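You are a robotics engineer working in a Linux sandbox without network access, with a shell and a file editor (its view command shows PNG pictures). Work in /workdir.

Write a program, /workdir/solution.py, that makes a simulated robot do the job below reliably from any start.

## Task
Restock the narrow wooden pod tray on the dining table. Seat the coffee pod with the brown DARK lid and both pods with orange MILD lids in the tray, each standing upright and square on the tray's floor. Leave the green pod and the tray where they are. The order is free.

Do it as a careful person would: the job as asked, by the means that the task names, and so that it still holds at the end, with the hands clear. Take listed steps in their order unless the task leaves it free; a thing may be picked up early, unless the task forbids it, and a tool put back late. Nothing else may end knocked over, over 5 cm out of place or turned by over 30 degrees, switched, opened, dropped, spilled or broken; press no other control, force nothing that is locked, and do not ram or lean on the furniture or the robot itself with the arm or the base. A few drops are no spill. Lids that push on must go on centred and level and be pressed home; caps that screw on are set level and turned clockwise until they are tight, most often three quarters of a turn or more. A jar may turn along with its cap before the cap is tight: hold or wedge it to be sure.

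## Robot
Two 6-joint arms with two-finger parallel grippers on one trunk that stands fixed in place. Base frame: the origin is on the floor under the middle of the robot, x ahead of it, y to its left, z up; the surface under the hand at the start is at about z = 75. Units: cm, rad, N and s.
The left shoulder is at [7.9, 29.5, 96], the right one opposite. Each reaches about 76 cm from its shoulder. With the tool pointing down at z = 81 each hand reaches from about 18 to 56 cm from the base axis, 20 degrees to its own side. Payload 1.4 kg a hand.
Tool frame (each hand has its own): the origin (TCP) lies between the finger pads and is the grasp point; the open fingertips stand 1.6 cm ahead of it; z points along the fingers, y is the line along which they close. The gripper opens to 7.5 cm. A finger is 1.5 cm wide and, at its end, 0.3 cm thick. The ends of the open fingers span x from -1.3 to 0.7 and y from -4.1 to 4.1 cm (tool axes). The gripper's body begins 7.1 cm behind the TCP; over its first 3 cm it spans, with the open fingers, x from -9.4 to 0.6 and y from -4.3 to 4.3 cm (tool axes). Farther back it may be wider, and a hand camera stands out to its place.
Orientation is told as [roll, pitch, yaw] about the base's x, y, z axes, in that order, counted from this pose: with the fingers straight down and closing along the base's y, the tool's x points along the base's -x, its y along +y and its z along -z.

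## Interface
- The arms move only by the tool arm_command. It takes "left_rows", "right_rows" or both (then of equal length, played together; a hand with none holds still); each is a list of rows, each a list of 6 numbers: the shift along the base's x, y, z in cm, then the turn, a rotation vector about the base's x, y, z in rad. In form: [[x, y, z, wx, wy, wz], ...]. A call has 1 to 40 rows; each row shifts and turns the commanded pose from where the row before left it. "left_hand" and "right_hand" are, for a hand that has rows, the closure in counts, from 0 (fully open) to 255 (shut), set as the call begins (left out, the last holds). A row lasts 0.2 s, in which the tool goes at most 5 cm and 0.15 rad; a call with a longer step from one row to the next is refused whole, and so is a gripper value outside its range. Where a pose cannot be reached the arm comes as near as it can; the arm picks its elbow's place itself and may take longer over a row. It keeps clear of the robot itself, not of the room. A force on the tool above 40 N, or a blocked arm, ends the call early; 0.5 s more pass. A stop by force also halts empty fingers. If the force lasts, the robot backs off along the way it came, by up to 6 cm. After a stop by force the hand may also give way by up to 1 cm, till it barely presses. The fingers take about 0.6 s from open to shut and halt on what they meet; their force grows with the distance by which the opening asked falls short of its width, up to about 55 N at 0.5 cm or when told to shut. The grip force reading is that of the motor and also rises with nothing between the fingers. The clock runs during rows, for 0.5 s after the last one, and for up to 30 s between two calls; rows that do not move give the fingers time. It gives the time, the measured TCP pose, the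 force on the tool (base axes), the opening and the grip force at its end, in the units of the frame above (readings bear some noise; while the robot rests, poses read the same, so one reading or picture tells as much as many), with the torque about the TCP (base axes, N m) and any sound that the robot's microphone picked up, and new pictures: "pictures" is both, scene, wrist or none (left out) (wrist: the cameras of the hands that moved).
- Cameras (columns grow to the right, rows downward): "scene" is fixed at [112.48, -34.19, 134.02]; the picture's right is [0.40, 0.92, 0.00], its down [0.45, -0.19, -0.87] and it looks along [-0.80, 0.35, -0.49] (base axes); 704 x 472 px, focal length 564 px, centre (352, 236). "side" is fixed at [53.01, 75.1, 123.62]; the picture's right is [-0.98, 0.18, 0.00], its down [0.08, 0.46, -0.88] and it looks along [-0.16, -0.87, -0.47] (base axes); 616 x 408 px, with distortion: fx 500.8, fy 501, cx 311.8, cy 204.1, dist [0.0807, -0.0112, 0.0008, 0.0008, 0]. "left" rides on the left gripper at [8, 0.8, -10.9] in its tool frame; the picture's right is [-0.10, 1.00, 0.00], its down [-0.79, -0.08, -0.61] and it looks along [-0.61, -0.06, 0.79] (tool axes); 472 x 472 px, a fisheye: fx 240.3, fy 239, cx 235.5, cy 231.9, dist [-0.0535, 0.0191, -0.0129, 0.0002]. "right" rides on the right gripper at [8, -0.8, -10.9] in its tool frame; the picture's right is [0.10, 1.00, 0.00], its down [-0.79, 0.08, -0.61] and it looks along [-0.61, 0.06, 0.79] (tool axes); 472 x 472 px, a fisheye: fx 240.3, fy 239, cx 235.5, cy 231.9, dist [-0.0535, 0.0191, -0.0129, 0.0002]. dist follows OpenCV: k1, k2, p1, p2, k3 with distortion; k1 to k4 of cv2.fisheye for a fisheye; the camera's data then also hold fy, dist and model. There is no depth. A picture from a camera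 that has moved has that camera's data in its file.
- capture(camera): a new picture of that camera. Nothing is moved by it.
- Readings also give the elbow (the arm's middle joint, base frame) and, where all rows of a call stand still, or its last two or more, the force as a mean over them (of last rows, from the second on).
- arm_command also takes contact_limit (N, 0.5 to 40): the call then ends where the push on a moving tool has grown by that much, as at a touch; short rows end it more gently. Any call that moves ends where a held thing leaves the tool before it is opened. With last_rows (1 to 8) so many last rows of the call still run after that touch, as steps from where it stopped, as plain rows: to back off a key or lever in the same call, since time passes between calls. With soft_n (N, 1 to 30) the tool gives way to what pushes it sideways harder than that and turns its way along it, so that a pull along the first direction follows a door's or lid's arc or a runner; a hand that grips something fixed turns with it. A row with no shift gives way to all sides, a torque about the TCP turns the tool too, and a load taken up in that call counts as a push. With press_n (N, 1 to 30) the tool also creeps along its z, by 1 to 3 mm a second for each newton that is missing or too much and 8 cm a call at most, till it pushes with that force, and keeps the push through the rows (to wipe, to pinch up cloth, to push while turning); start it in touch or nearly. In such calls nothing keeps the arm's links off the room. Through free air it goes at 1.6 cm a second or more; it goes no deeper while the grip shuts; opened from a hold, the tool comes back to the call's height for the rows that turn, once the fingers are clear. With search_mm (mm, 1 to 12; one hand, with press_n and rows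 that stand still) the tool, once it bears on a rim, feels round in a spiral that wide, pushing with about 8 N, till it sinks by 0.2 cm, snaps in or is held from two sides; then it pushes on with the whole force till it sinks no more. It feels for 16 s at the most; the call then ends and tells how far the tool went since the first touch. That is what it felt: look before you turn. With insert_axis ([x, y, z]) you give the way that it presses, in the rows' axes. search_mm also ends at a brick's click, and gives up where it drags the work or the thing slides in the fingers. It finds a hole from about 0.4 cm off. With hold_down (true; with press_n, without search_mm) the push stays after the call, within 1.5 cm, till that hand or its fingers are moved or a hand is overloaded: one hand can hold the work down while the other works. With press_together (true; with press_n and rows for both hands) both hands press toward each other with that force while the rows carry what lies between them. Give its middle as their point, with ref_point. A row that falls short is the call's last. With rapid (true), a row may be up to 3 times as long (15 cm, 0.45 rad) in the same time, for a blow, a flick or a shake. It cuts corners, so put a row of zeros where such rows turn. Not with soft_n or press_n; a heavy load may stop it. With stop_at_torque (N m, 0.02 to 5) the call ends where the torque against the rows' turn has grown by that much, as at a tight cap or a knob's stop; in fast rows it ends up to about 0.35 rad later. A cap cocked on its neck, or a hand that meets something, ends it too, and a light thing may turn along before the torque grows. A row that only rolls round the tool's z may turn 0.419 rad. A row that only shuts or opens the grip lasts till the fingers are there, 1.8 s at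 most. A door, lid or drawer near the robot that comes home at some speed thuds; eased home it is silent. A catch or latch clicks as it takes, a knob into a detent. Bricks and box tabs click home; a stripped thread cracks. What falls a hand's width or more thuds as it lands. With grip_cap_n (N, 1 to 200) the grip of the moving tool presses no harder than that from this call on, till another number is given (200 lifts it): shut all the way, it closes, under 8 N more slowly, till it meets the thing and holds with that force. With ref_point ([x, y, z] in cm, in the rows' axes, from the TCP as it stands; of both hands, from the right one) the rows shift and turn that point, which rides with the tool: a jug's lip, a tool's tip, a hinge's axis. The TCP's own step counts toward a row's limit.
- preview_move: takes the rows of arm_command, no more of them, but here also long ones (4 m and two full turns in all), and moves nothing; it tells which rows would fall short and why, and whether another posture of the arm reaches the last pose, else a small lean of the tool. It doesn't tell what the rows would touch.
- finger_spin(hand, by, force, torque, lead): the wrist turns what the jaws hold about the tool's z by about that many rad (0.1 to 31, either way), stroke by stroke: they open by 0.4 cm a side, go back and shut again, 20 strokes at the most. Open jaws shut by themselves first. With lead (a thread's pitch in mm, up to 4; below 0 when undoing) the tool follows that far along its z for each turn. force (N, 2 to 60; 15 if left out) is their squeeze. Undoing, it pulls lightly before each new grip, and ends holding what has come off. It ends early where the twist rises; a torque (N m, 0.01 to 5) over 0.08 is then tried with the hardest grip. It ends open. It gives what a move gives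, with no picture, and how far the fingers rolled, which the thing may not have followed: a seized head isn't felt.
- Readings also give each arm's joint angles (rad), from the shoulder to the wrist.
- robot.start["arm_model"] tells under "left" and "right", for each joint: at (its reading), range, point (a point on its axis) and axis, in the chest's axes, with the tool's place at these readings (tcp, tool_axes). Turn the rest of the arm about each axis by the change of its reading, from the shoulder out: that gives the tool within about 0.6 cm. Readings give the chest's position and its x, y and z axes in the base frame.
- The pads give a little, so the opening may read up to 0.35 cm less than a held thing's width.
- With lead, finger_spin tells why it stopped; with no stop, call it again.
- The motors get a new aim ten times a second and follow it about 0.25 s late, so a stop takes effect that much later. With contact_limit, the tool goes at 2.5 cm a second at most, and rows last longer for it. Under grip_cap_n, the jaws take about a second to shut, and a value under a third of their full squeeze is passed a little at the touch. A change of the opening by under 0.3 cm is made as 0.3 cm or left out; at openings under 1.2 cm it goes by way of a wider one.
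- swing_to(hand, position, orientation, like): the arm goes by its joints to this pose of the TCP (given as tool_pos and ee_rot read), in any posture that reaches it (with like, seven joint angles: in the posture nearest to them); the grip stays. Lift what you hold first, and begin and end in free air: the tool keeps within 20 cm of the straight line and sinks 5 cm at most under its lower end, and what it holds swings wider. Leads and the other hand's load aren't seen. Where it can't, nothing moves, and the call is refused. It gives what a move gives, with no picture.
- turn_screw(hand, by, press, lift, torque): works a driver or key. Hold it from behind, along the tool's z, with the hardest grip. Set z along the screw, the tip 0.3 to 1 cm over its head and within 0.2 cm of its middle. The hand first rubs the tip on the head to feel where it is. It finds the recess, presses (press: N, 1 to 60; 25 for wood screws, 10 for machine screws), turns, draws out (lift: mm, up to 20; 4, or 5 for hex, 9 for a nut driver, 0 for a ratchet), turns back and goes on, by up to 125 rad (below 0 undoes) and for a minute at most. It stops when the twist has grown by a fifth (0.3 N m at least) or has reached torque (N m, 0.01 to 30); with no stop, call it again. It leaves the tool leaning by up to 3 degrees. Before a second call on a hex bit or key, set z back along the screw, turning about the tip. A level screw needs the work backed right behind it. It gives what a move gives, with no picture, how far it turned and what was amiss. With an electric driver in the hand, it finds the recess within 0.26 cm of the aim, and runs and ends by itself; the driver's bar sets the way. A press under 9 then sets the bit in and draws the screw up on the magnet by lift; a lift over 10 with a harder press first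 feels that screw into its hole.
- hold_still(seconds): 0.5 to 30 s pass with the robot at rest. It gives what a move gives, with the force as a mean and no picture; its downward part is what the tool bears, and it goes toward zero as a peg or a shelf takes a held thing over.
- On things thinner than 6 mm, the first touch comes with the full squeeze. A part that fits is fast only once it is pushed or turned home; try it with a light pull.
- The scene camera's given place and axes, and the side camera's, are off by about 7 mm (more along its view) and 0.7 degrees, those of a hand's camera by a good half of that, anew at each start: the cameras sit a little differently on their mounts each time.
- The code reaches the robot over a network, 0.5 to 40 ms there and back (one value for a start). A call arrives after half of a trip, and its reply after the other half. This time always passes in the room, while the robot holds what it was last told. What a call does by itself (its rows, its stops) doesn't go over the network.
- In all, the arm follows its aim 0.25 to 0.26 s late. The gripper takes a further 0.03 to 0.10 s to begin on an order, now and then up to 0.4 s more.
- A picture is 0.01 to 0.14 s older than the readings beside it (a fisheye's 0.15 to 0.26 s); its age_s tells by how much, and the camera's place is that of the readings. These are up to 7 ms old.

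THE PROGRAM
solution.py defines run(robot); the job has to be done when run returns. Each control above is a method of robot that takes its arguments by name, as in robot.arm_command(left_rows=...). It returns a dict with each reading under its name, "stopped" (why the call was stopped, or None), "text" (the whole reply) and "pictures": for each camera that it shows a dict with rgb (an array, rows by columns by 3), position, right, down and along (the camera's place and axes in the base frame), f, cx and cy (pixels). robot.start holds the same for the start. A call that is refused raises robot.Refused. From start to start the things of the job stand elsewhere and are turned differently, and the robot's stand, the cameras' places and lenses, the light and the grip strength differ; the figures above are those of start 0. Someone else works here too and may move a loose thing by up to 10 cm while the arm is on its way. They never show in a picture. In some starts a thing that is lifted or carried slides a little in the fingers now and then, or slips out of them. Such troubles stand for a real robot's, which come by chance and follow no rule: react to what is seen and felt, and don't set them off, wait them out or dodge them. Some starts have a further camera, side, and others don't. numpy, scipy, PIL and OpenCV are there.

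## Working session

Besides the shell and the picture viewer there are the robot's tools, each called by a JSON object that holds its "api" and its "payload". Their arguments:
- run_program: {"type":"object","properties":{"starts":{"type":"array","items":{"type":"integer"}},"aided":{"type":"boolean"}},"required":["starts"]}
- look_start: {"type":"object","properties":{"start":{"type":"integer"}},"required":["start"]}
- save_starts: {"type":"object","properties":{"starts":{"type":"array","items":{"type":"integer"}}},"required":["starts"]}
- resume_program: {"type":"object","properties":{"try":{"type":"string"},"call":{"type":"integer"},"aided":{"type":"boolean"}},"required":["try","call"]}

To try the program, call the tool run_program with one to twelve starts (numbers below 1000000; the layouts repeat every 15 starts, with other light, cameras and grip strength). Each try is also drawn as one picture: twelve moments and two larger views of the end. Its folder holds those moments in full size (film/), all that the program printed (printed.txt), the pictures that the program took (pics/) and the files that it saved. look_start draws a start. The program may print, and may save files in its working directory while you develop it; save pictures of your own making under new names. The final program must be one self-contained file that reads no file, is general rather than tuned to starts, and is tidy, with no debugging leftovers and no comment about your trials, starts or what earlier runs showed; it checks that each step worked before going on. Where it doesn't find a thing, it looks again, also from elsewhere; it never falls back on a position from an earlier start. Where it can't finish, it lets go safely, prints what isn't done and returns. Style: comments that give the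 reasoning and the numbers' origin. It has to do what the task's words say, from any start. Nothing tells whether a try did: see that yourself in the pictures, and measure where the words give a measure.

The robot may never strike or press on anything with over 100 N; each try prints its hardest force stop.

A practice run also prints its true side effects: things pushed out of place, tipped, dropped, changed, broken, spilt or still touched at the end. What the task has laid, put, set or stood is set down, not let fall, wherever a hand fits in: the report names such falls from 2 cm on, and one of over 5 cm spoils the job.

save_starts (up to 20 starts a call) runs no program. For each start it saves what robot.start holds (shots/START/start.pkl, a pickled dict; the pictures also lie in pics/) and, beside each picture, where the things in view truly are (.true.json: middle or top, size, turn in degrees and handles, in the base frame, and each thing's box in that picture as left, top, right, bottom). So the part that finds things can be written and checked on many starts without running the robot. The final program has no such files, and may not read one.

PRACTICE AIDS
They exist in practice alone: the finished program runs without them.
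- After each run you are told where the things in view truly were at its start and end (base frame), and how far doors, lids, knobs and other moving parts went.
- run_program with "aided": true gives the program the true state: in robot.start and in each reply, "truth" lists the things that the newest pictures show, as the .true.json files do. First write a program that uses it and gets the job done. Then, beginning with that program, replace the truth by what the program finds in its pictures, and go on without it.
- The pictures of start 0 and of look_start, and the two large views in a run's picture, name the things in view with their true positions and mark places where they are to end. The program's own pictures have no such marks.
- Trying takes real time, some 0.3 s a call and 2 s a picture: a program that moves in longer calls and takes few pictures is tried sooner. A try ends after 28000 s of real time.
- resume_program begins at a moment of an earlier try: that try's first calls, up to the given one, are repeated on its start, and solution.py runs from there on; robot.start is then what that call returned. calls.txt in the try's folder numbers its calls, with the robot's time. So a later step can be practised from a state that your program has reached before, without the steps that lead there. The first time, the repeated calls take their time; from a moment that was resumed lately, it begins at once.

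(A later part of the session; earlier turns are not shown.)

View /workdir/dev/m0.png

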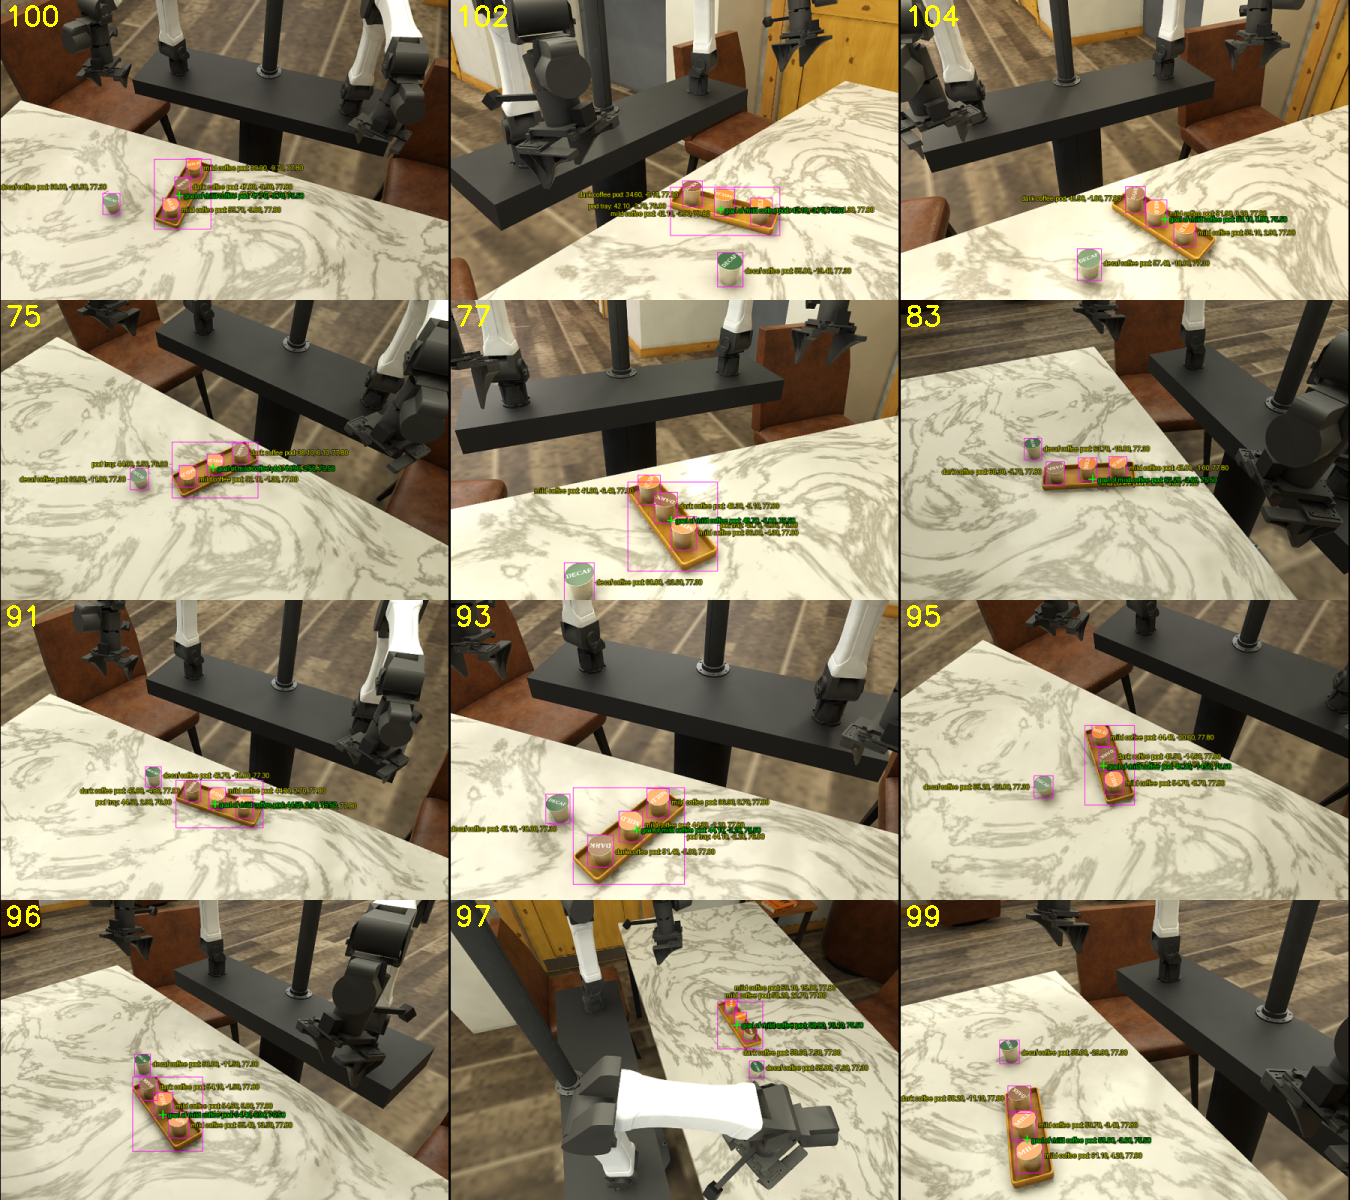

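```bash
cd /workdir; cp /tmp/test.py solution.py
```

```text
(no output)
```

{"api": "run_program", "payload": {"starts": [105,106,107,109,110,111,113,115,116,118], "aided": true}}

```text
start 105: the program ran to its end; ended at 234 s after 181 calls; force stops 0; side effects: pod on the floor; picture: runs/019_start105/film.png
truly, at the start (base frame, cm): dark coffee pod middle [39.2, -18.3, 77.3], turned -20.0 degrees; pod tray top [44.9, 2.5, 75.5], turned -26.0 degrees; mild coffee pod middle [41.5, 21.5, 77.3], turned -37.0 degrees; mild coffee pod middle [62.9, 27.3, 77.3], turned 20.0 degrees; pod tray middle [44.9, 2.5, 76.0], turned -26.0 degrees
truly, at the end (base frame, cm): dark coffee pod middle [37.0, 4.8, 77.8], turned 26.0 degrees; pod tray top [44.9, 2.5, 75.5], turned -26.0 degrees; mild coffee pod middle [-36.6, 15.8, 2.0], turned 44.0 degrees; mild coffee pod middle [52.1, -1.4, 77.8], turned -24.0 degrees; decaf coffee pod middle [60.0, -11.8, 77.3], turned 90.0 degrees; pod tray middle [44.9, 2.5, 76.0], turned -26.0 degrees
dropped 2 [([82.0, 16.8, -73.0], 82), ([-18.2, 8.8, 2.3], 0)]
Setback: the pod slipped out
Not done: 2 of the three pods were seen standing in the tray.

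start 106: the program ran to its end; ended at 355 s after 236 calls; force stops 0; side effects: pod on the floor; picture: runs/019_start106/film.png
truly, at the start (base frame, cm): dark coffee pod middle [35.0, -27.9, 77.3], turned 159.0 degrees; pod tray top [44.7, 2.8, 75.5], turned -83.0 degrees; mild coffee pod middle [35.3, 16.8, 77.3], turned 88.0 degrees; mild coffee pod middle [55.7, 13.4, 77.3], turned -61.0 degrees; decaf coffee pod middle [46.7, -18.0, 77.3], turned 90.0 degrees; pod tray middle [44.7, 2.8, 76.0], turned -83.0 degrees
truly, at the end (base frame, cm): pod tray top [44.7, 2.8, 75.5], turned -83.0 degrees; mild coffee pod middle [44.0, 10.3, 77.8], turned 81.0 degrees; mild coffee pod middle [45.1, 1.2, 77.8], turned -75.0 degrees; decaf coffee pod middle [46.7, -18.0, 77.3], turned 90.0 degrees; pod tray middle [44.7, 2.8, 76.0], turned -83.0 degrees
dropped 0 [([-20.0, 62.3, -73.0], 82)]
Setback: the pod slipped out
Not done: 2 of the three pods were seen standing in the tray.

start 107: the program ran to its end; ended at 274 s after 185 calls; force stops 26, the hardest at 40 N; side effects: pod is still touched; picture: runs/019_start107/film.png
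truly, at the start (base frame, cm): dark coffee pod middle [46.1, -19.3, 77.3], turned -151.0 degrees; pod tray top [49.7, -5.0, 75.5], turned -171.0 degrees; mild coffee pod middle [44.8, 8.6, 77.3], turned -21.0 degrees; mild coffee pod middle [61.1, 8.1, 77.3], turned -127.0 degrees; pod tray middle [49.7, -5.0, 76.0], turned -171.0 degrees
truly, at the end (base frame, cm): dark coffee pod middle [46.1, -19.3, 77.3], turned -151.0 degrees; pod tray top [49.7, -5.1, 75.5], turned -171.0 degrees; mild coffee pod middle [42.2, -6.3, 77.8], turned -38.0 degrees; mild coffee pod middle [61.3, 18.7, 82.2], turned 19.0 degrees; pod tray middle [49.7, -5.1, 76.0], turned -171.0 degrees; decaf coffee pod middle [60.0, -23.6, 77.3], turned 90.0 degrees
ded pose is now the measured one)
Setback: the left arm was stopped (stopped in row 3 (left hand): the force on the tool passed its limit at 40 N (the readings are from after the stop); the commanded pose is now the measured one)
Setback: the left arm was stopped (stopped in row 3 (left hand): the force on the tool passed its limit at 40 N (the readings are from after the stop); the commanded pose is now the measured one)
Setback: the left arm was stopped (stopped in row 3 (left hand): the force on the tool passed its limit at 40 N (the readings are from after the stop); the commanded pose is now the measured one)
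Setback: the left arm was stopped (stopped in row 3 (left hand): the force on the tool passed its limit at 40 N (the readings are from after the stop); the commanded pose is now the measured one)
Setback: the left arm was stopped (stopped in row 4 (left hand): the force on the tool passed its limit at 40 N (the readings are from after the stop); the commanded pose is now the measured one)
Setback: the left arm was stopped (stopped in row 3 (left hand): the force on the tool passed its limit at 40 N (the readings are from after the stop); the commanded pose is now the measured one)
Setback: the left arm was stopped (stopped in row 4 (left hand): the force on the tool passed its limit at 40 N (the readings are from after the stop); the commanded pose is now the measured one)
Setback: the left arm was stopped (stopped in row 3 (left hand): the force on the tool passed its limit at 40 N (the readings are from after the stop); the commanded pose is now the measured one)
Setback: the left arm was stopped (stopped in row 3 (left hand): the force on the tool passed its limit at 40 N (the readings are from after the stop); the commanded pose is now the measured one)
Setback: the left arm was stopped (stopped in row 3 (left hand): the force on the tool passed its limit at 40 N (the readings are from after the stop); the commanded pose is now the measured one)
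Setback: the left arm was stopped (stopped in row 3 (left hand): the force on the tool passed its limit at 40 N (the readings are from after the stop); the commanded pose is now the measured one)
Setback: the left arm was stopped (stopped in row 3 (left hand): the force on the tool passed its limit at 40 N (the readings are from after the stop); the commanded pose is now the measured one)
Not done: 1 of the three pods were seen standing in the tray.
A pod that is not seated stands at x = 45, y = -20.

start 109: the program ran to its end; ended at 324 s after 241 calls; force stops 0; side effects: none; picture: runs/019_start109/film.png
truly, at the start (base frame, cm): dark coffee pod middle [42.5, -18.0, 77.3], turned 16.0 degrees; pod tray top [40.3, -0.2, 75.5], turned -47.0 degrees; mild coffee pod middle [41.0, 21.7, 77.3], turned -178.0 degrees; mild coffee pod middle [61.6, 15.4, 77.3], turned -149.0 degrees; pod tray middle [40.3, -0.2, 76.0], turned -47.0 degrees; decaf coffee pod middle [55.0, -21.8, 77.3], turned 90.0 degrees
truly, at the end (base frame, cm): dark coffee pod middle [45.9, -5.7, 77.8], turned 31.0 degrees; pod tray top [40.3, -0.2, 75.5], turned -47.0 degrees; mild coffee pod middle [35.3, 5.8, 77.8], turned -26.0 degrees; mild coffee pod middle [40.5, -0.4, 77.8], turned -171.0 degrees; decaf coffee pod middle [55.0, -21.8, 77.3], turned 90.0 degrees; pod tray middle [40.3, -0.2, 76.0], turned -47.0 degrees
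dropped 0 [([8.1, -8.0, 2.3], 0)]
Setback: the pod slipped out
Done: all three pods stand in the tray.

start 110: the program ran to its end; ended at 1179 s after 592 calls; force stops 0; side effects: pod is still touched; picture: runs/019_start110/film.png
truly, at the start (base frame, cm): dark coffee pod middle [59.7, -31.8, 77.3], turned -43.0 degrees; pod tray top [49.3, -14.5, 75.5], turned 51.0 degrees; mild coffee pod middle [65.1, 13.1, 77.3], turned -134.0 degrees; mild coffee pod middle [65.6, 4.8, 77.3], turned 131.0 degrees; pod tray middle [49.3, -14.5, 76.0], turned 51.0 degrees
truly, at the end (base frame, cm): dark coffee pod middle [44.8, -20.4, 77.8], turned -28.0 degrees; pod tray top [49.4, -14.5, 75.5], turned 51.0 degrees; mild coffee pod middle [49.1, 25.5, 77.0], turned 140.0 degrees; mild coffee pod middle [54.6, -8.5, 77.8], turned 122.0 degrees; pod tray middle [49.4, -14.5, 76.0], turned 51.0 degrees; decaf coffee pod middle [65.2, -23.0, 77.3], turned 90.0 degrees
dropped 0 [([31.0, 14.7, 2.3], 180), ([16.8, 5.4, 2.3], 0)]
Setback: the pod slipped out
Setback: the left hand met something on its way down
Setback: the left hand did not settle at its place
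Setback: the left hand did not settle at its place
Setback: the looks at the pod do not agree
capped
Not done: 2 of the three pods were seen standing in the tray.

start 111: the program ran to its end; ended at 655 s after 386 calls; force stops 0; side effects: none; picture: runs/019_start111/film.png
truly, at the start (base frame, cm): dark coffee pod middle [25.7, -14.9, 77.3], turned -43.0 degrees; pod tray top [54.4, 5.9, 75.5], turned -96.0 degrees; mild coffee pod middle [36.1, 16.0, 77.3], turned -82.0 degrees; mild coffee pod middle [49.8, 34.8, 77.3], turned -49.0 degrees; decaf coffee pod middle [50.0, -11.5, 77.3], turned 90.0 degrees; pod tray middle [54.4, 5.9, 76.0], turned -96.0 degrees
truly, at the end (base frame, cm): dark coffee pod middle [54.8, 5.9, 77.8], turned -26.0 degrees; pod tray top [54.4, 5.9, 75.5], turned -96.0 degrees; mild coffee pod middle [55.3, 13.7, 77.8], turned -76.0 degrees; mild coffee pod middle [53.4, -1.8, 77.8], turned 51.0 degrees; decaf coffee pod middle [50.0, -11.5, 77.3], turned 90.0 degrees; pod tray middle [54.4, 5.9, 76.0], turned -96.0 degrees
dropped 0 [([22.4, 14.6, 2.3], 180)]
Setback: the pod slipped out
Done: all three pods stand in the tray.

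start 113: the program ran to its end; ended at 305 s after 166 calls; force stops 29, the hardest at 40 N; side effects: none; picture: runs/019_start113/film.png
truly, at the start (base frame, cm): dark coffee pod middle [55.0, -22.4, 77.3], turned -19.0 degrees; pod tray top [52.2, -3.6, 75.5], turned 162.0 degrees; mild coffee pod middle [62.1, 21.2, 77.3], turned 53.0 degrees; mild coffee pod middle [63.5, 9.5, 77.3], turned -103.0 degrees; pod tray middle [52.2, -3.6, 76.0], turned 162.0 degrees
truly, at the end (base frame, cm): dark coffee pod middle [56.7, -24.2, 77.3], turned 65.0 degrees; pod tray top [52.2, -3.6, 75.5], turned 162.0 degrees; mild coffee pod middle [62.1, 21.2, 77.3], turned 53.0 degrees; mild coffee pod middle [44.9, -1.3, 77.8], turned -118.0 degrees; decaf coffee pod middle [63.7, -18.0, 77.3], turned 90.0 degrees; pod tray middle [52.2, -3.6, 76.0], turned 162.0 degrees
pped in row 3 (right hand): the force on the tool passed its limit at 40 N (the readings are from after the stop); the commanded pose is now the measured one)
Setback: the right arm was stopped (stopped in row 2 (right hand): the force on the tool passed its limit at 40 N (the readings are from after the stop); the commanded pose is now the measured one)
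Setback: the right arm was stopped (stopped in row 2 (right hand): the force on the tool passed its limit at 40 N (the readings are from after the stop); the commanded pose is now the measured one)
Setback: the right arm was stopped (stopped in row 3 (right hand): the force on the tool passed its limit at 40 N (the readings are from after the stop); the commanded pose is now the measured one)
Setback: the right arm was stopped (stopped in row 2 (right hand): the force on the tool passed its limit at 40 N (the readings are from after the stop); the commanded pose is now the measured one)
Setback: the right arm was stopped (stopped in row 3 (right hand): the force on the tool passed its limit at 40 N (the readings are from after the stop); the commanded pose is now the measured one)
Setback: the right arm was stopped (stopped in row 2 (right hand): the force on the tool passed its limit at 40 N (the readings are from after the stop); the commanded pose is now the measured one)
Setback: the right arm was stopped (stopped in row 3 (right hand): the force on the tool passed its limit at 40 N (the readings are from after the stop); the commanded pose is now the measured one)
Setback: the right arm was stopped (stopped in row 3 (right hand): the force on the tool passed its limit at 40 N (the readings are from after the stop); the commanded pose is now the measured one)
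Setback: the right arm was stopped (stopped in row 2 (right hand): the force on the tool passed its limit at 40 N (the readings are from after the stop); the commanded pose is now the measured one)
Setback: the right arm was stopped (stopped in row 3 (right hand): the force on the tool passed its limit at 40 N (the readings are from after the stop); the commanded pose is now the measured one)
Setback: the right arm was stopped (stopped in row 2 (right hand): the force on the tool passed its limit at 40 N (the readings are from after the stop); the commanded pose is now the measured one)
Not done: 1 of the three pods were seen standing in the tray.
A pod that is not seated lies at x = 58, y = -24.
A pod that is not seated stands at x = 61, y = 22.

start 115: the program ran to its end; ended at 456 s after 318 calls; force stops 0; side effects: none; picture: runs/019_start115/film.png
truly, at the start (base frame, cm): dark coffee pod middle [37.3, -17.6, 77.3], turned 21.0 degrees; pod tray top [47.7, -9.1, 75.5], turned 180.0 degrees; mild coffee pod middle [48.4, 14.1, 77.3], turned 155.0 degrees; mild coffee pod middle [66.5, -3.1, 77.3], turned 59.0 degrees; pod tray middle [47.7, -9.1, 76.0], turned 180.0 degrees; decaf coffee pod middle [60.0, -26.5, 77.3], turned 90.0 degrees
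truly, at the end (base frame, cm): dark coffee pod middle [55.9, -9.1, 77.8], turned -24.0 degrees; pod tray top [47.7, -9.1, 75.5], turned 180.0 degrees; mild coffee pod middle [40.0, -9.5, 77.8], turned 136.0 degrees; mild coffee pod middle [47.9, -8.9, 77.8], turned -15.0 degrees; decaf coffee pod middle [60.0, -26.5, 77.3], turned 90.0 degrees; pod tray middle [47.7, -9.1, 76.0], turned 180.0 degrees
Setback: the pod has moved
dropped 1 [([-14.3, -17.8, 2.0], 82)]
Setback: the pod slipped out
Done: all three pods stand in the tray.

start 116: the program ran to its end; ended at 1733 s after 595 calls; force stops 0; side effects: pod is still touched; picture: runs/019_start116/film.png
truly, at the start (base frame, cm): dark coffee pod middle [26.2, -33.0, 77.3], turned -50.0 degrees; pod tray top [38.9, -14.1, 75.5], turned 5.0 degrees; mild coffee pod middle [41.7, -2.4, 77.3], turned 20.0 degrees; mild coffee pod middle [55.5, 7.9, 77.3], turned 111.0 degrees; pod tray middle [38.9, -14.1, 76.0], turned 5.0 degrees; decaf coffee pod middle [50.0, -32.5, 77.3], turned 90.0 degrees
truly, at the end (base frame, cm): dark coffee pod middle [33.9, 29.5, 77.5], turned -28.0 degrees; pod tray top [38.9, -14.1, 75.5], turned 5.0 degrees; mild coffee pod middle [47.0, -13.3, 77.8], turned 5.0 degrees; mild coffee pod middle [30.9, -14.6, 77.8], turned 69.0 degrees; pod tray middle [38.9, -14.1, 76.0], turned 5.0 degrees
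Setback: the pod has moved
dropped 2 [([-16.6, -12.8, 2.3], 180)]
Setback: the pod slipped out
Setback: the pod came down off its place
Setback: the right hand met something on its way down
Setback: the right hand met something on its way down
Setback: the right hand met something on its way down
Setback: the right hand met something on its way down
Setback: the right hand met something on its way down
Setback: the place for the pod is not in sight
Setback: the right hand met something on its way down
capped
Not done: 2 of the three pods were seen standing in the tray.

start 118: the program ran to its end; ended at 388 s after 279 calls; force stops 0; side effects: none; picture: runs/019_start118/film.png
truly, at the start (base frame, cm): dark coffee pod middle [35.6, -18.2, 77.3], turned -46.0 degrees; pod tray top [42.3, 1.3, 75.5], turned -2.0 degrees; mild coffee pod middle [30.3, 12.2, 77.3], turned 109.0 degrees; mild coffee pod middle [44.5, 21.5, 77.3], turned -167.0 degrees; pod tray middle [42.3, 1.3, 76.0], turned -2.0 degrees; decaf coffee pod middle [55.0, -18.0, 77.3], turned 90.0 degrees
truly, at the end (base frame, cm): dark coffee pod middle [34.4, 1.5, 77.8], turned -24.0 degrees; pod tray top [42.3, 1.3, 75.5], turned -2.0 degrees; mild coffee pod middle [42.3, 1.5, 77.8], turned 88.0 degrees; mild coffee pod middle [50.5, 1.0, 77.8], turned -88.0 degrees; decaf coffee pod middle [55.0, -18.0, 77.3], turned 90.0 degrees; pod tray middle [42.3, 1.3, 76.0], turned -2.0 degrees
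Setback: the pod has moved
dropped 2 [([-10.0, 17.2, 2.0], 82)]
Setback: the pod slipped out
Done: all three pods stand in the tray.
```

```bash
cd /workdir; cp dev/sol_018.py solution.py; ls; ls dev dev/parts; wc -l dev/parts/*.py; ls runs | tail -30
```

```text
dev
pics
runs
shots
solution.py
start0
dev:
aided1.py
bench.py
bench0.py
bench1.py
bench2.py
col.py
col2.py
data.py
debug.py
edit.py
ends.py
f1.py
f2.py
f3.py
f4.py
f5.py
fallen.py
fing.py
geo.py
heldset.py
heldtest.py
heldtest2.py
heldtest3.py
inhand.py
kin.py
lg.py
m0.png
m1.png
m2.py
m3.py
mk.sh
parts
parts_007
rep.py
replay.py
rows.pkl
show.py
sol.py
sol_013.py
sol_016.py
sol_018.py
sol_dev.py
summ.py
t.sh
tcal.py
theld.py
tload.py
tlook.py
tpick.py
tplan.py
tplan2.py
tplan3.py
trel.py
tring.py
tshots.py
v1.py
x_cap.py
x_deep.py
x_drop.py
x_drop2.py
x_noside.py
x_slip.py
x_slip2.py
x_slip3.py

dev/parts:
10_head.py
20_view.py
30_things.py
35_scene.py
37_fallen.py
40_hand.py
50_plan.py
60_job.py
   67 dev/parts/10_head.py
  189 dev/parts/20_view.py
  338 dev/parts/30_things.py
  120 dev/parts/35_scene.py
   91 dev/parts/37_fallen.py
  237 dev/parts/40_hand.py
  212 dev/parts/50_plan.py
  334 dev/parts/60_job.py
 1588 total
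017_start77
017_start79
017_start80
017_start81
017_start82
017_start83
017_start84
017_start86
018_start100
018_start102
018_start104
018_start75
018_start77
018_start83
018_start91
018_start93
018_start95
018_start96
018_start97
018_start99
019_start105
019_start106
019_start107
019_start109
019_start110
019_start111
019_start113
019_start115
019_start116
019_start118
```

```bash
cd /workdir; cat dev/parts/10_head.py dev/parts/40_hand.py
```

```text
"""Seat the DARK pod and both MILD pods upright in the narrow wooden tray.

All cameras together give a map of the tray and the pods. A small planner picks
the hand, the lean of the tool and the place in the tray. Each grip and each
set-down is then steered by the hand's own camera, because the arm's readings
can be a centimetre and several degrees off. Lengths are in cm, angles in rad.
"""
import copy
import itertools
from collections import namedtuple
from functools import cached_property

import cv2
import numpy as np
from scipy.spatial.transform import Rotation

# ---------------------------------------------------------------- the things

TABLE_Z = 75.0                        # given; each view refines it for itself
POD_HEIGHT, POD_RADIUS = 4.6, 2.3     # a pod is a tapered cup with a foil lid
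LID_RADIUS = 2.25                     # the coloured part, within a pale rim
NECK_RADIUS, FOOT_RADIUS = 2.15, 1.7  # the cup under its rim and at its foot
LYING = 1.44                          # its lean when it lies on its rim and its foot
TRAY_SIZE = np.array([24.0, 7.5, 2.0])
TRAY_WALL, TRAY_FLOOR = 0.7, 0.5      # so it is 22.6 x 6.1 inside
TRAY_CORNER = 1.0                     # radii, measured in pictures: of its corners,
TRAY_FOOT, TRAY_RIM = 0.6, 0.25       # and of its wall's lower and upper edge
# Nothing beyond this patch of table is within either arm's reach.
WORK_X, WORK_Y = (16.0, 82.0), (-56.0, 56.0)
# Where a pod could be set down for a new grip, if the table proves to be bare there.
SPOTS = np.array([(x, y, TABLE_Z) for x in range(32, 57, 6) for y in range(-36, 37, 8)])

UP = np.array([0.0, 0.0, 1.0])
TOOL_DOWN = np.diag([-1.0, 1.0, -1.0])   # the tool's axes at zero roll, pitch, yaw
SIDE = {"left": 1, "right": -1}
WANTED = {"warm": 3, "green": 1}         # DARK and MILD lids are both "warm": all three go in


class Setback(Exception):
    """A step did not work out; the job goes on from a fresh look."""


def turn(vector):
    return Rotation.from_rotvec(vector).as_matrix()


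def unit(vectors):
    return vectors / (np.linalg.norm(vectors, axis=-1, keepdims=True) + 1e-12)


def ramp(values, low, high):
    """A soft threshold: 0 up to low, 1 from high on."""
    return np.clip((values - low) / (high - low), 0, 1)


def circle(radius, z, angles):
    return np.stack([radius * np.cos(angles), radius * np.sin(angles), np.full(np.shape(angles), z)], -1)


def heading(yaw):
    return circle(1.0, 0.0, yaw)


def apart(a, b):
    """The distance between two points, seen from above."""
    return float(np.hypot(a[0] - b[0], a[1] - b[1]))


# ------------------------------------------------------------------ the hands

OPEN_WIDTH = 7.5
RELEASE_WIDTH = 6.2     # frees the rim by 0.8 cm a side, and stays clear of the next pod
NARROW_WIDTH = 5.2      # frees it by 0.3 cm a side, with fingertips that still fit into the tray
GRIP_FORCE = 10         # N: ample for a pod of some grams, and easy on its thin cup
# The lid's middle in the tool's frame. The rim then bears on the middle of the
# pads, and the fingertips stay 0.9 cm above the tray's wall.
GRIP = np.array([-0.35, 0.0, -0.6])
LOW_GRIP = np.array([-0.35, 0.0, 0.3])  # for a fallen pod: the fingertips stay 0.5 cm above the table
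# With the TCP here, a held pod passes 3.3 cm above the others: a stretched arm dips by up
# to 2.7 cm where its elbow turns back. Any higher, and a pod that slips out bounces farther.
CLEAR_Z = 87.4
STILL = (0.0,) * 6                      # a row that does not move
PARK = (33.0, 38.0, 98.0, -0.3, 0.2)    # x, y, z, yaw, tilt: aside, with a view of the table

# One finger's outline as the hand's camera sees it, in the tool's frame with y
# counted from the finger's inner face: up the inner edge, over the tip, and
# down the outer edge. The tip is given; the slopes are measured in pictures.
FINGER_EDGE = np.array([[-3.1, 0, -2.0], [-0.8, 0, 1.6], [0.55, 0, 1.6], [0.55, 0.28, 1.6], [0.55, 0.95, -1.5]])
FINGER_BASE = np.array([[0.6, 2.2, -5.5], [0.6, 0, -7.0], [-7.0, 0, -5.5], [-7.0, 2.2, -5.5]])


class Fingers(Thing):
    """Both fingers, in a frame that has the tool's axes and the camera as its origin."""

    colour = "finger"

    def __init__(self, hand):
        # Given: the camera sits about 4 mm and 0.4 degrees off on its mount.
        super().__init__(hand.position + hand.axes @ hand.camera_origin, hand.axes, [0.4] * 3 + [0.007] * 3)
        self.edges = [(FINGER_EDGE + [0, hand.width / 2, 0]) * [1, s, 1] - hand.camera_origin for s in (1, -1)]

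    def outline(self, eye):
        points, along, inside = [], [], []
        for edge in self.edges:
            for a, b, count in zip(edge, edge[1:], (12, 5, 3, 14)):
                points += list(a + (b - a) * ((np.arange(count) + 0.5) / count)[:, None])
                along += [unit(b - a)] * count
                inside += [(edge[0] + edge[2] + edge[-1]) / 3] * count
        return np.array(points), np.array(along), np.array(inside), False


def tool_axes(yaw, tilt):
    """The tool heads along yaw, with its fingers leaning ahead by tilt and its jaws level."""
    return Rotation.from_euler("ZY", np.stack([yaw, np.negative(tilt)], -1)).as_matrix() @ TOOL_DOWN


def grip_place(pod, axes):
    """Where the TCP goes to grip this pod, by its rim unless that is on the table."""
    if not pod.fallen():
        return pod.origin - axes @ GRIP
    # One that lies in the tray is taken with the very tips, which then just clear the wall.
    tips = 0.7 * ramp(pod.bottom() - TABLE_Z, 0.15, 0.35)
    return (pod.origin if pod.lean() < 2.3 else pod.middle()) - axes @ (LOW_GRIP + [0, 0, tips])


class Hand:
    """One arm's readings and moves, and the pod that it holds.

    Rows shift the commanded pose, which the tool trails by up to a centimetre.
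    Each move is counted from the measured pose, so the next one takes up what
    the last one left.
    """

    def __init__(self, robot, name):
        self.robot, self.name = robot, name
        self.read(robot.start)
        picture = robot.start["pictures"][name]
        self.camera_origin = (np.array(picture["position"]) - self.position) @ self.axes
        self.camera_axes = self.axes.T @ np.array([picture[k] for k in ("right", "down", "along")]).T
        self.calibrated = self.parked = self.resting = False
        self.fix = None         # the correction of its view at the last grip
        self.load = None        # the held pod, in the tool's frame
        self.taken_at = None    # the pod's place, the yaw and the tilt at the last grip
        self.calibrate(picture)

    def read(self, reply):
        self.position = np.array(reply[self.name + "_tool_pos"], float)
        self.axes = Rotation.from_euler("xyz", reply[self.name + "_ee_rot"]).as_matrix() @ TOOL_DOWN
        self.width, self.squeeze = reply[self.name + "_gripper_width"], reply[self.name + "_gripper_force"]
        self.yaw = np.arctan2(-self.axes[0, 1], self.axes[1, 1])
        self.tilt = np.arctan2(self.axes[:, 2] @ heading(self.yaw), -self.axes[2, 2])

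    def finger_corners(self):
        corners = np.vstack([FINGER_EDGE, FINGER_BASE]) + [0, self.width / 2, 0]
        return [self.position + (corners * [1, s, 1]) @ self.axes.T for s in (1, -1)]

    def tips_z(self, view):
        """How high the fingertips' lowest corner is, by this view's correction."""
        position, axes = view.corrected(self.position, self.axes)
        return position[2] + (FINGER_EDGE @ axes[2]).min()

    def calibrate(self, picture):
        """Find where the camera truly sits on the hand, from how it sees the fingers."""
        view = View(picture, self)
        view.fix = view.expected = view.doubt = np.zeros(3)
        fingers = Fingers(self)
        fit(view, [fingers], (1.2, 0.8, 0.5, 0.3, 0.15, 0.15), np.zeros_like(view.hidden))
        if fingers.support() > 0.7:
            self.camera_origin = self.camera_origin + fingers.local(view.origin)
            self.camera_axes = fingers.axes.T @ view.axes
            self.calibrated = True

    def settle(self):
        """Wait till the arm rests. It swings on after a move, and a picture is up to 0.26 s old."""
        for _ in range(4):
            if self.resting:
                break
            position, axes = self.position, self.axes
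            self.read(self.robot.hold_still(seconds=0.5))
            self.resting = np.abs(self.position - position).max() < 0.1 and np.abs(self.axes - axes).max() < 0.005

    def view(self):
        """A new picture from this hand's camera."""
        self.settle()
        picture = self.robot.capture(camera=self.name)["pictures"][self.name]
        if not self.calibrated and self.load is None:
            self.calibrate(picture)
        return View(picture, self)

    def command(self, rows, **options):
        self.parked = self.resting = False
        rows = np.array(rows, float).tolist()
        for first in range(0, len(rows), 40):
            reply = self.robot.arm_command(**{self.name + "_rows": rows[first:first + 40]}, **options)
            self.read(reply)
            if reply["stopped"]:
                raise Setback(f"the {self.name} arm was stopped ({reply['stopped']})")

    def go(self, position, yaw, tilt, step):
        """Move straight there, at most step cm a row. The yaw runs the way that the wrist's range allows."""
        shift, yaw, tilt = position - self.position, yaw - self.yaw, tilt - self.tilt
        # The soft joints overshoot at a sudden stop, so the speed rises and falls as a sine.
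        count = int(np.pi / 2 * max(np.linalg.norm(shift) / step, np.hypot(yaw, tilt) / 0.11)) + 1
        done = (1 - np.cos(np.linspace(0, np.pi, count + 1))) / 2
        axes = tool_axes(self.yaw + done * yaw, self.tilt + done * tilt)
        turns = Rotation.from_matrix(axes[1:] @ axes[:-1].transpose(0, 2, 1)).as_rotvec()
        # The jaws' own small slant is taken out along the way.
        turns += np.clip(Rotation.from_matrix(axes[0] @ self.axes.T).as_rotvec() / count, -0.02, 0.02)
        self.command([*np.c_[np.diff(done)[:, None] * shift, turns], STILL])

    def shift(self, by, step):
        count = int(np.linalg.norm(by) / step) + 1
        self.command([(*by / count, 0, 0, 0)] * count + [STILL])

    def clear_z(self):
        """CLEAR_Z, as this arm reads it."""
        return CLEAR_Z - (0.0 if self.fix is None else self.fix[2])

    def rise(self):
        """Go straight up till the hand, and what it holds, clear every pod."""
        for _ in range(2):
            if self.position[2] < self.clear_z() - 1.2:
                # Friction keeps back about 1 cm.
                self.shift((self.clear_z() - self.position[2] + 1.0) * UP, 2.0)

    def set_opening(self, width):
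        self.command([STILL] * 3, **{self.name + "_hand": round(255 * (1 - width / OPEN_WIDTH))},
                     grip_cap_n=GRIP_FORCE)

    def grip(self):
        """Shut on a pod. A sound grip reads within 15 % of the force asked, or more; a weak one is made anew."""
        self.set_opening(0.0)
        if self.grips_pod() and self.squeeze < 0.85 * GRIP_FORCE:
            self.set_opening(NARROW_WIDTH)
            self.set_opening(0.0)

    def release(self, sunk=0.0):
        """Let go. The fingertips may have to come up by sunk cm to clear the tray's walls.

        That is so if the pod has slid deeper into the hand. Opened between the
        walls, the fingers would wedge and take the tray along. So they just free
        the rim, come up, and only then open further.
        """
        self.load = None
        for _ in range(5):
            width = NARROW_WIDTH if sunk > 0 else RELEASE_WIDTH
            self.set_opening(width)
            if self.width < width - 0.12:       # free fingers come twice as near as this
                self.set_opening(max(self.width - 0.6, 2 * POD_RADIUS + 0.1))
                sunk = max(sunk, 0.8)
            if sunk <= 0:
                return
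            top, sunk = self.position[2] + sunk, 0.0
            for _ in range(4):                  # friction swallows the first centimetre or two
                if self.position[2] < top:
                    self.shift((top - self.position[2] + 0.6) * UP, 0.5)
        raise Setback(f"the {self.name} hand does not open")

    def visit(self, x, y, z, yaw, tilt):
        """Go to a pose that is given for the left hand, or to its mirror image."""
        self.rise()
        side = SIDE[self.name]
        self.go(np.array([x, y * side, z]), yaw * side, tilt, 4.0)

    def park(self):
        if not self.parked:
            self.visit(*PARK)
            self.parked = True

    def grips_pod(self):
        """The rim is 4.6 cm wide, the cup's middle 3.9, and the pads give up to 0.35 cm."""
        return 3.3 < self.width < 5.0

    def held_pod(self, view):
        """Where this view shows the held pod to be, which may have slid in the fingers."""
        if not self.grips_pod():
            raise Setback("the pod slipped out")
        # Any lower, and the tray's wall may hide its foot.
        if self.carried(view).bottom() > TABLE_Z + TRAY_SIZE[2] + 0.5:
            self.load = self.find_load(view)
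        return self.carried(view)

    def find_load(self, view):
        """Fit the held pod in the tool's frame, in which the camera stands still."""
        view, load = copy.copy(view), self.load
        view.origin, view.axes, view.hidden = self.camera_origin, self.camera_axes, view.fingers
        view.fix = view.expected = view.doubt = np.zeros(3)
        best = (0.7, load)      # a right fit scores 1 to 2; with none, the pod is taken to be as it was
        # The pads let it slide up or down, or swing about the jaws' line, and little else.
        for drop, swing in itertools.product((0, 0.9, -0.9), (0, 0.3, -0.3)):
            pod = HeldPod(load.origin - drop * self.axes[2], "warm", turn([0, swing, 0]) @ load.axes,
                          (0.3, 0.08, 0.4, 0.02, 0.08, 0.02))
            fit(view, [pod], (0.8, 0.5, 0.3, 0.2, 0.15))
            moved = np.linalg.norm([pod.origin - load.origin, pod.foot() - load.foot()], axis=1).sum()
            score = pod.support() + match(view, pod, 0.1)[0] - 0.15 * min(moved, 1)
            best = max(best, (score, pod), key=lambda pair: pair[0])
            if best[0] > 1.5:
                break
        return best[1]

    def carried(self, view):
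        """The held pod, by this view's correction as it stands."""
        position, axes = view.corrected(self.position, self.axes)
        return Pod(position + axes @ self.load.origin, "warm", axes @ self.load.axes)
```

```bash
cd /workdir; cat dev/parts/50_plan.py; cat dev/x_slip3.py dev/x_cap.py
```

```text
# --------------------------------------------------------------- the planning

# The tool's poses that are tried for each grip and set-down. A far place is only
# reached with the fingers leaning outward; past these tilts the hand meets the table.
YAWS, TILTS = np.radians(np.arange(-150, 151, 7.5)), np.radians(np.arange(-40, 56, 5))
POSE_YAW, POSE_TILT = (grid.ravel() for grid in np.meshgrid(YAWS, TILTS))
POSES = tool_axes(POSE_YAW, POSE_TILT)
SLOTS = np.linspace(-7.8, 7.8, 11)      # along the tray; the last leaves 1.6 cm to its end
SPACING = 5.6                           # the least between two pods' middles: 1 cm of air
HOLDS = np.radians(np.arange(-180, 180, 2.5))   # ways to hold a pod: the tilt at which it is then upright
HOVER = 10.0                            # a grip begins this far above its place

# grip and put are (yaw, tilt); seats tells whether the goal is in the tray.
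Move = namedtuple("Move", "cost name pod goal grip put seats", defaults=[True])


def joint_margin(name, position, axes):
    """How far the arm is from its limits at these poses, in rad or in tenths of the cm of stretch.

    The lengths and ranges are those of robot.start["arm_model"]: a swing about the
    vertical, shoulder, elbow and wrist in one plane, then a lean and a roll.
    """
    wrist = position - 16.63 * axes[..., 2] - 4.4 * axes[..., 0] - [6, 30 * SIDE[name], 96]
    swing = np.arctan2(wrist[..., 1], wrist[..., 0])
    rest = turn(-swing[..., None] * UP) @ axes @ TOOL_DOWN
    pitch, roll = np.arctan2(rest[..., 0, 2], rest[..., 2, 2]), np.arctan2(rest[..., 1, 0], rest[..., 1, 1])
    lean = np.arcsin(np.clip(rest[..., 1, 2], -1, 1))
    out = np.hypot(wrist[..., 0], wrist[..., 1]) - 2 + 7.4 * np.sin(pitch)
    up = wrist[..., 2] + 7.4 * np.cos(pitch)
    span, upper, fore = np.hypot(out, up), 26.4, 25.22
    shoulder = (np.pi / 2 - np.arctan2(up, out)
                - np.arccos(np.clip((upper ** 2 + span ** 2 - fore ** 2) / (2 * upper * span), -1, 1)))
    elbow = np.pi + 0.24 - np.arccos(np.clip((upper ** 2 + fore ** 2 - span ** 2) / (2 * upper * fore), -1, 1))
    return np.min([(upper + fore - span) / 10, shoulder + 1.53, 3.05 - elbow,
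                   1.53 - abs(pitch + np.pi - shoulder - elbow), 1.53 - abs(lean), 2.05 - abs(roll)], 0)


def hand_balls(width):
    """The hand at this opening as balls (x, y, z, radius) in the tool's frame."""
    balls = []
    for z in np.arange(1.6, -7.2, -0.87):       # the fingers widen and thicken toward the body
        back = np.interp(-z, [-1.6, 1, 3, 5, 5.7], [-1.1, -2.3, -3.8, -6, -8.5])
        thick = np.interp(-z, [-1.6, 5.7], [0.35, 2.3])
        balls += [(x, s * (width / 2 + y), z, 0) for x in np.linspace(back, 0.7, int(2 + (0.7 - back) / 1.3))
                  for s in (1, -1) for y in (0, thick)]
    balls += [(x, y, z, 0) for x in (-9.4, -4.4, 0.6) for y in (-4.3, -2, 0, 2, 4.3) for z in (-7.1, -10.1)]
    balls += [(x, 0, -11.7, 1) for x in (0, 2, 4, 6)] + [(8.7, 0, -11.8, 2.3)]      # the camera on its arm
    return np.array(balls + [(-4.4, 0, -12, 3), (-8.5, 0, -16.6, 4)])               # the motor, the wrist


def box_gap(points, half):
    """How far these points are from a box round the origin; below 0 inside it."""
    beyond = np.abs(points) - half
    return np.linalg.norm(np.maximum(beyond, 0), axis=-1) + np.minimum(beyond.max(-1), 0)


def lean_cost(angle, parts=1):
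    """The cost of a lean, or of one of its equal parts.

    A pod that is let go leaning rocks upright from up to 35 degrees. Half of that is allowed.
    """
    angle = parts * ((angle + np.pi) % (2 * np.pi) - np.pi)
    return np.where(np.abs(angle) < 0.3, 60 * angle ** 2 / parts, np.inf)


def hold_of(pod, yaw, tilt):
    """The tool's tilt at which this pod is upright, if it is gripped with this yaw and tilt."""
    axis = pod.axes[:, 2]
    return tilt + np.arctan2(heading(yaw) @ axis, axis[2])


class Planner:
    """Chooses the order of the pods, their places, the hands and the tool's poses.

    The costs are rough weights: about 1 for a gap of 1.5 cm to something, or for
    a pose 2 cm from the end of the arm's reach.
    """

    def __init__(self, scene, loose, spots, failures):
        self.scene, self.loose, self.spots, self.failures, self.memo = scene, loose, spots, failures, {}
        self.balls = {False: hand_balls(OPEN_WIDTH), True: hand_balls(RELEASE_WIDTH)}
        self.held = {}      # a pod that is in the hand: its hold

    def remembered(self, method, *arguments):
        key = (method.__name__, *arguments)
        if key not in self.memo:
            self.memo[key] = method(*arguments)
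        return self.memo[key]

    def reach_costs(self, name, site):
        """For each pose at this pod: how awkward it is for the arm."""
        position = grip_place(site, POSES)
        margin = np.minimum(joint_margin(name, position, POSES),
                            joint_margin(name, position + HOVER * UP, POSES) + 0.1)
        outward = np.arctan2(site.origin[1] - 30 * SIDE[name], site.origin[0] - 6)
        cost = 15 * np.maximum(0.25 - margin, 0) + 0.6 * (POSE_YAW - outward) ** 2 + 3 * (POSE_TILT - 0.2) ** 2
        for holder, place, yaw, tilt in self.failures:      # try another way than one that failed here
            if holder == name and apart(place, site.origin) < 4.0:
                cost += 4 * np.exp(-((POSE_YAW - yaw) ** 2 + (POSE_TILT - tilt) ** 2) / 0.25 ** 2)
        return np.where(margin > 0.04, cost, np.inf)

    def gaps(self, site, putting, other):
        """For each pose at this pod: the hand's gap to another pod, or (None) to all else."""
        usable = np.isfinite(np.minimum(*(self.remembered(self.reach_costs, name, site) for name in SIDE)))
        balls = self.balls[putting]
        points = grip_place(site, POSES[usable])[:, None] + np.einsum("nij,kj->nki", POSES[usable], balls[:, :3])
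        slack = np.where(balls[:, 2] < -8, 1.0, 0.0)     # far from the fingers, errors of tilt count
        if other is not None:
            local = other.local(points) + POD_HEIGHT / 2 * UP
            gap = box_gap(np.stack([np.hypot(local[..., 0], local[..., 1]), local[..., 2]], -1),
                          [POD_RADIUS, POD_HEIGHT / 2]) - slack
        else:
            # Heights are known better than places, so a third of the gap will do above the table.
            table = 3 * (points[..., 2] - balls[:, 3] - TABLE_Z - 0.1 - 0.6 * slack) + balls[:, 3]
            beam = box_gap(points - [5, 0, 81.5], [10.5, 44, 4]) - 0.5     # the robot's own
            gap = np.minimum(table, beam)
            tray = self.scene.tray
            if tray is not None:
                wall = box_gap(tray.local(points) - TRAY_SIZE[2] / 2 * UP, TRAY_SIZE / 2) - slack
                fingertips = putting & (balls[:, 2] > -3)       # GRIP keeps these above the wall
                gap = np.minimum(gap, np.where(fingertips, np.inf, wall))
        gaps = np.zeros(len(POSES))
        gaps[usable] = (gap - balls[:, 3]).min(-1)
        return gaps

    def best_poses(self, name, site, putting, others):
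        """For each of the HOLDS: the cost of the best pose at this pod, and which it is."""
        if site in self.held:
            return lean_cost(self.held[site] - HOLDS, 2), np.zeros(len(HOLDS), int)
        gap = np.min([self.remembered(self.gaps, site, putting, other) for other in (None, *others)], 0)
        askew = np.arcsin(np.clip(POSES[:, :, 1] @ site.axes[:, 2], -1, 1))
        cost = (self.remembered(self.reach_costs, name, site) + lean_cost(askew)
                + np.where(gap > 0, np.maximum(2.5 - gap, 0) ** 2, np.inf))
        if putting:
            cost += sum(0.5 * max(7.2 - apart(site.origin, other.middle()), 0) ** 2 for other in others)
        cost = cost[:, None] + lean_cost(hold_of(site, POSE_YAW, POSE_TILT)[:, None] - HOLDS, 2)
        return cost.min(0), cost.argmin(0)

    def choices(self, name, site, putting, others):
        # No part of the hand is farther than 20 cm from the TCP.
        near = frozenset(other for other in others if apart(other.origin, site.origin) < 20)
        return self.remembered(self.best_poses, name, site, putting, near)

    def direct(self, pod, goal, others, names=SIDE):
        """The best move that takes this pod to the goal in one grip."""
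        moves = []
        for name in names:
            grip_cost, grips = self.choices(name, pod, False, others)
            put_cost, puts = self.choices(name, goal, True, others)
            k = np.argmin(grip_cost + put_cost)
            moves.append(Move(grip_cost[k] + put_cost[k] + 0.01 * apart(pod.origin, goal.origin), name, pod, goal,
                              *((POSE_YAW[pose], POSE_TILT[pose]) for pose in (grips[k], puts[k]))))
        return min(moves, key=lambda move: move.cost)

    def relayed(self, pod, goal, others, names=SIDE):
        """A stand-in for two moves, with a halt on the table between them."""
        grip = min(self.choices(name, pod, False, others)[0].min() for name in names)
        put = min(self.choices(name, goal, True, others)[0].min() for name in SIDE)
        return Move(15 + grip + put, None, pod, goal, None, None)

    def halt(self, pod, goal, others, names):
        """The best move to a free spot on the table, with a view to the move from there to the goal.

        One grip turns a pod by a quarter turn at most, and only if the wrist can swing
        that way. So a fallen pod may first have to be laid down in another direction.
        """
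        best, tray = (np.inf, None), self.scene.tray
        spots = [spot for spot in self.spots if all(apart(spot, other.middle()) > 9 for other in others)
                 and box_gap(tray.local(spot)[:2], TRAY_SIZE[:2] / 2) > 6]
        for axes, spot in itertools.product([RESTS[0], *RESTS[2::2]], spots):
            laid = resting(spot, axes)
            cost = 30 * laid.fallen()       # dearer than any fair way to stand it up
            if cost < best[0]:
                move = self.direct(pod, laid, others, names)
                cost += move.cost
            if cost < best[0]:
                cost += min(self.direct(laid, goal, others).cost, 30)
            if cost < best[0]:
                best = (cost, move._replace(seats=False))
        return best[1]

    def next_move(self, first=None, names=SIDE):
        """The first move of the best plan for all loose pods (None if there is none).

        first and names hold it to one pod and one hand.
        """
        scene = self.scene
        loose = [pod for pod in self.loose if pod is not first] + ([first] if first is not None else [])
        staying = [pod for pod in scene.pods if pod not in loose]
        if scene.tray is None or not loose:
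            return None
        slots = [Pod(scene.tray.world(np.array([x, 0, TRAY_FLOOR + POD_HEIGHT])), "warm") for x in SLOTS]
        best = (np.inf, None, None)
        for order in itertools.permutations(loose):
            if first not in (None, order[0]):
                continue
            for goals in itertools.permutations(slots, len(order)):
                around = [[*staying, *order[n + 1:], *goals[:n]] for n in range(len(order))]
                if any(apart(goal.origin, other.middle()) < SPACING
                       for goal, others in zip(goals, around) for other in others):
                    continue
                moves = [min((way(pod, goal, others, names if pod is order[0] else SIDE)
                              for way in (self.direct, self.relayed)), key=lambda move: move.cost)
                         for pod, goal, others in zip(order, goals, around)]
                # A later pod that is out of reach must not hold up the others.
                cost = moves[0].cost + sum(min(move.cost, 100) for move in moves[1:])
                if cost < best[0]:
                    best = (cost, moves[0], around[0])
        _, move, others = best
        return move if move is None or move.name is not None else self.halt(move.pod, move.goal, others, names)

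# ---- test prelude: lose one pod somewhere along its way, at carrying height
_put=Job.put;_st={}
def _slip(job,hand):
    raw=job.robot._r
    if not _st:
        rng=np.random.default_rng(int(abs(raw.start['left_tool_pos'][0])*1000)+7);_st.update(rng=rng,key=rng.integers(3),done=False)
    if not _st['done'] and len(job.seated())==_st['key']:
        _st['done']=True;rng=_st['rng'];tray=job.scene.tray
        rows=lambda R,**k: raw.arm_command(**{hand.name+'_rows':[list(map(float,r)) for r in R]},**k)
        d=(tray.origin+rng.uniform(-6,6)*tray.axes[:,0]-hand.position)*[1,1,0]*rng.uniform(.15,1.1)+1.0*UP
        n=int(np.linalg.norm(d)/2)+3;w=np.r_[rng.normal(0,.1,2),0]
        R=[[*d/n,*w/n]]*n
        rows(R+[STILL]*2);rows([STILL]*8,**{hand.name+'_hand':100 if rng.random()<0 else 70})
        rows((-np.array(R)).tolist()+[STILL]*2);rows([STILL]*4,**{hand.name+'_hand':255})
        hand.resting=False
        T={tuple(t['centre']):t['tilt'] for c in ('scene','side') for t in raw.capture(camera=c).get('truth',[]) if 'coffee' in t['name']}
        print('dropped',_st['key'],[(tray.local(np.array(c)).round(1).tolist(),t) for c,t in T.items() if t>3 or min(apart(c,p.origin) for p in job.scene.pods)>2.5])
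    return _put(job,hand)
Job.put=_slip

# ---- test prelude: cap on calls
_step=Job.step
def _capped(job,giving_up):
    if len(job.robot.log)>CAP: print('capped');return False
    return _step(job,giving_up)
Job.step=_capped
```

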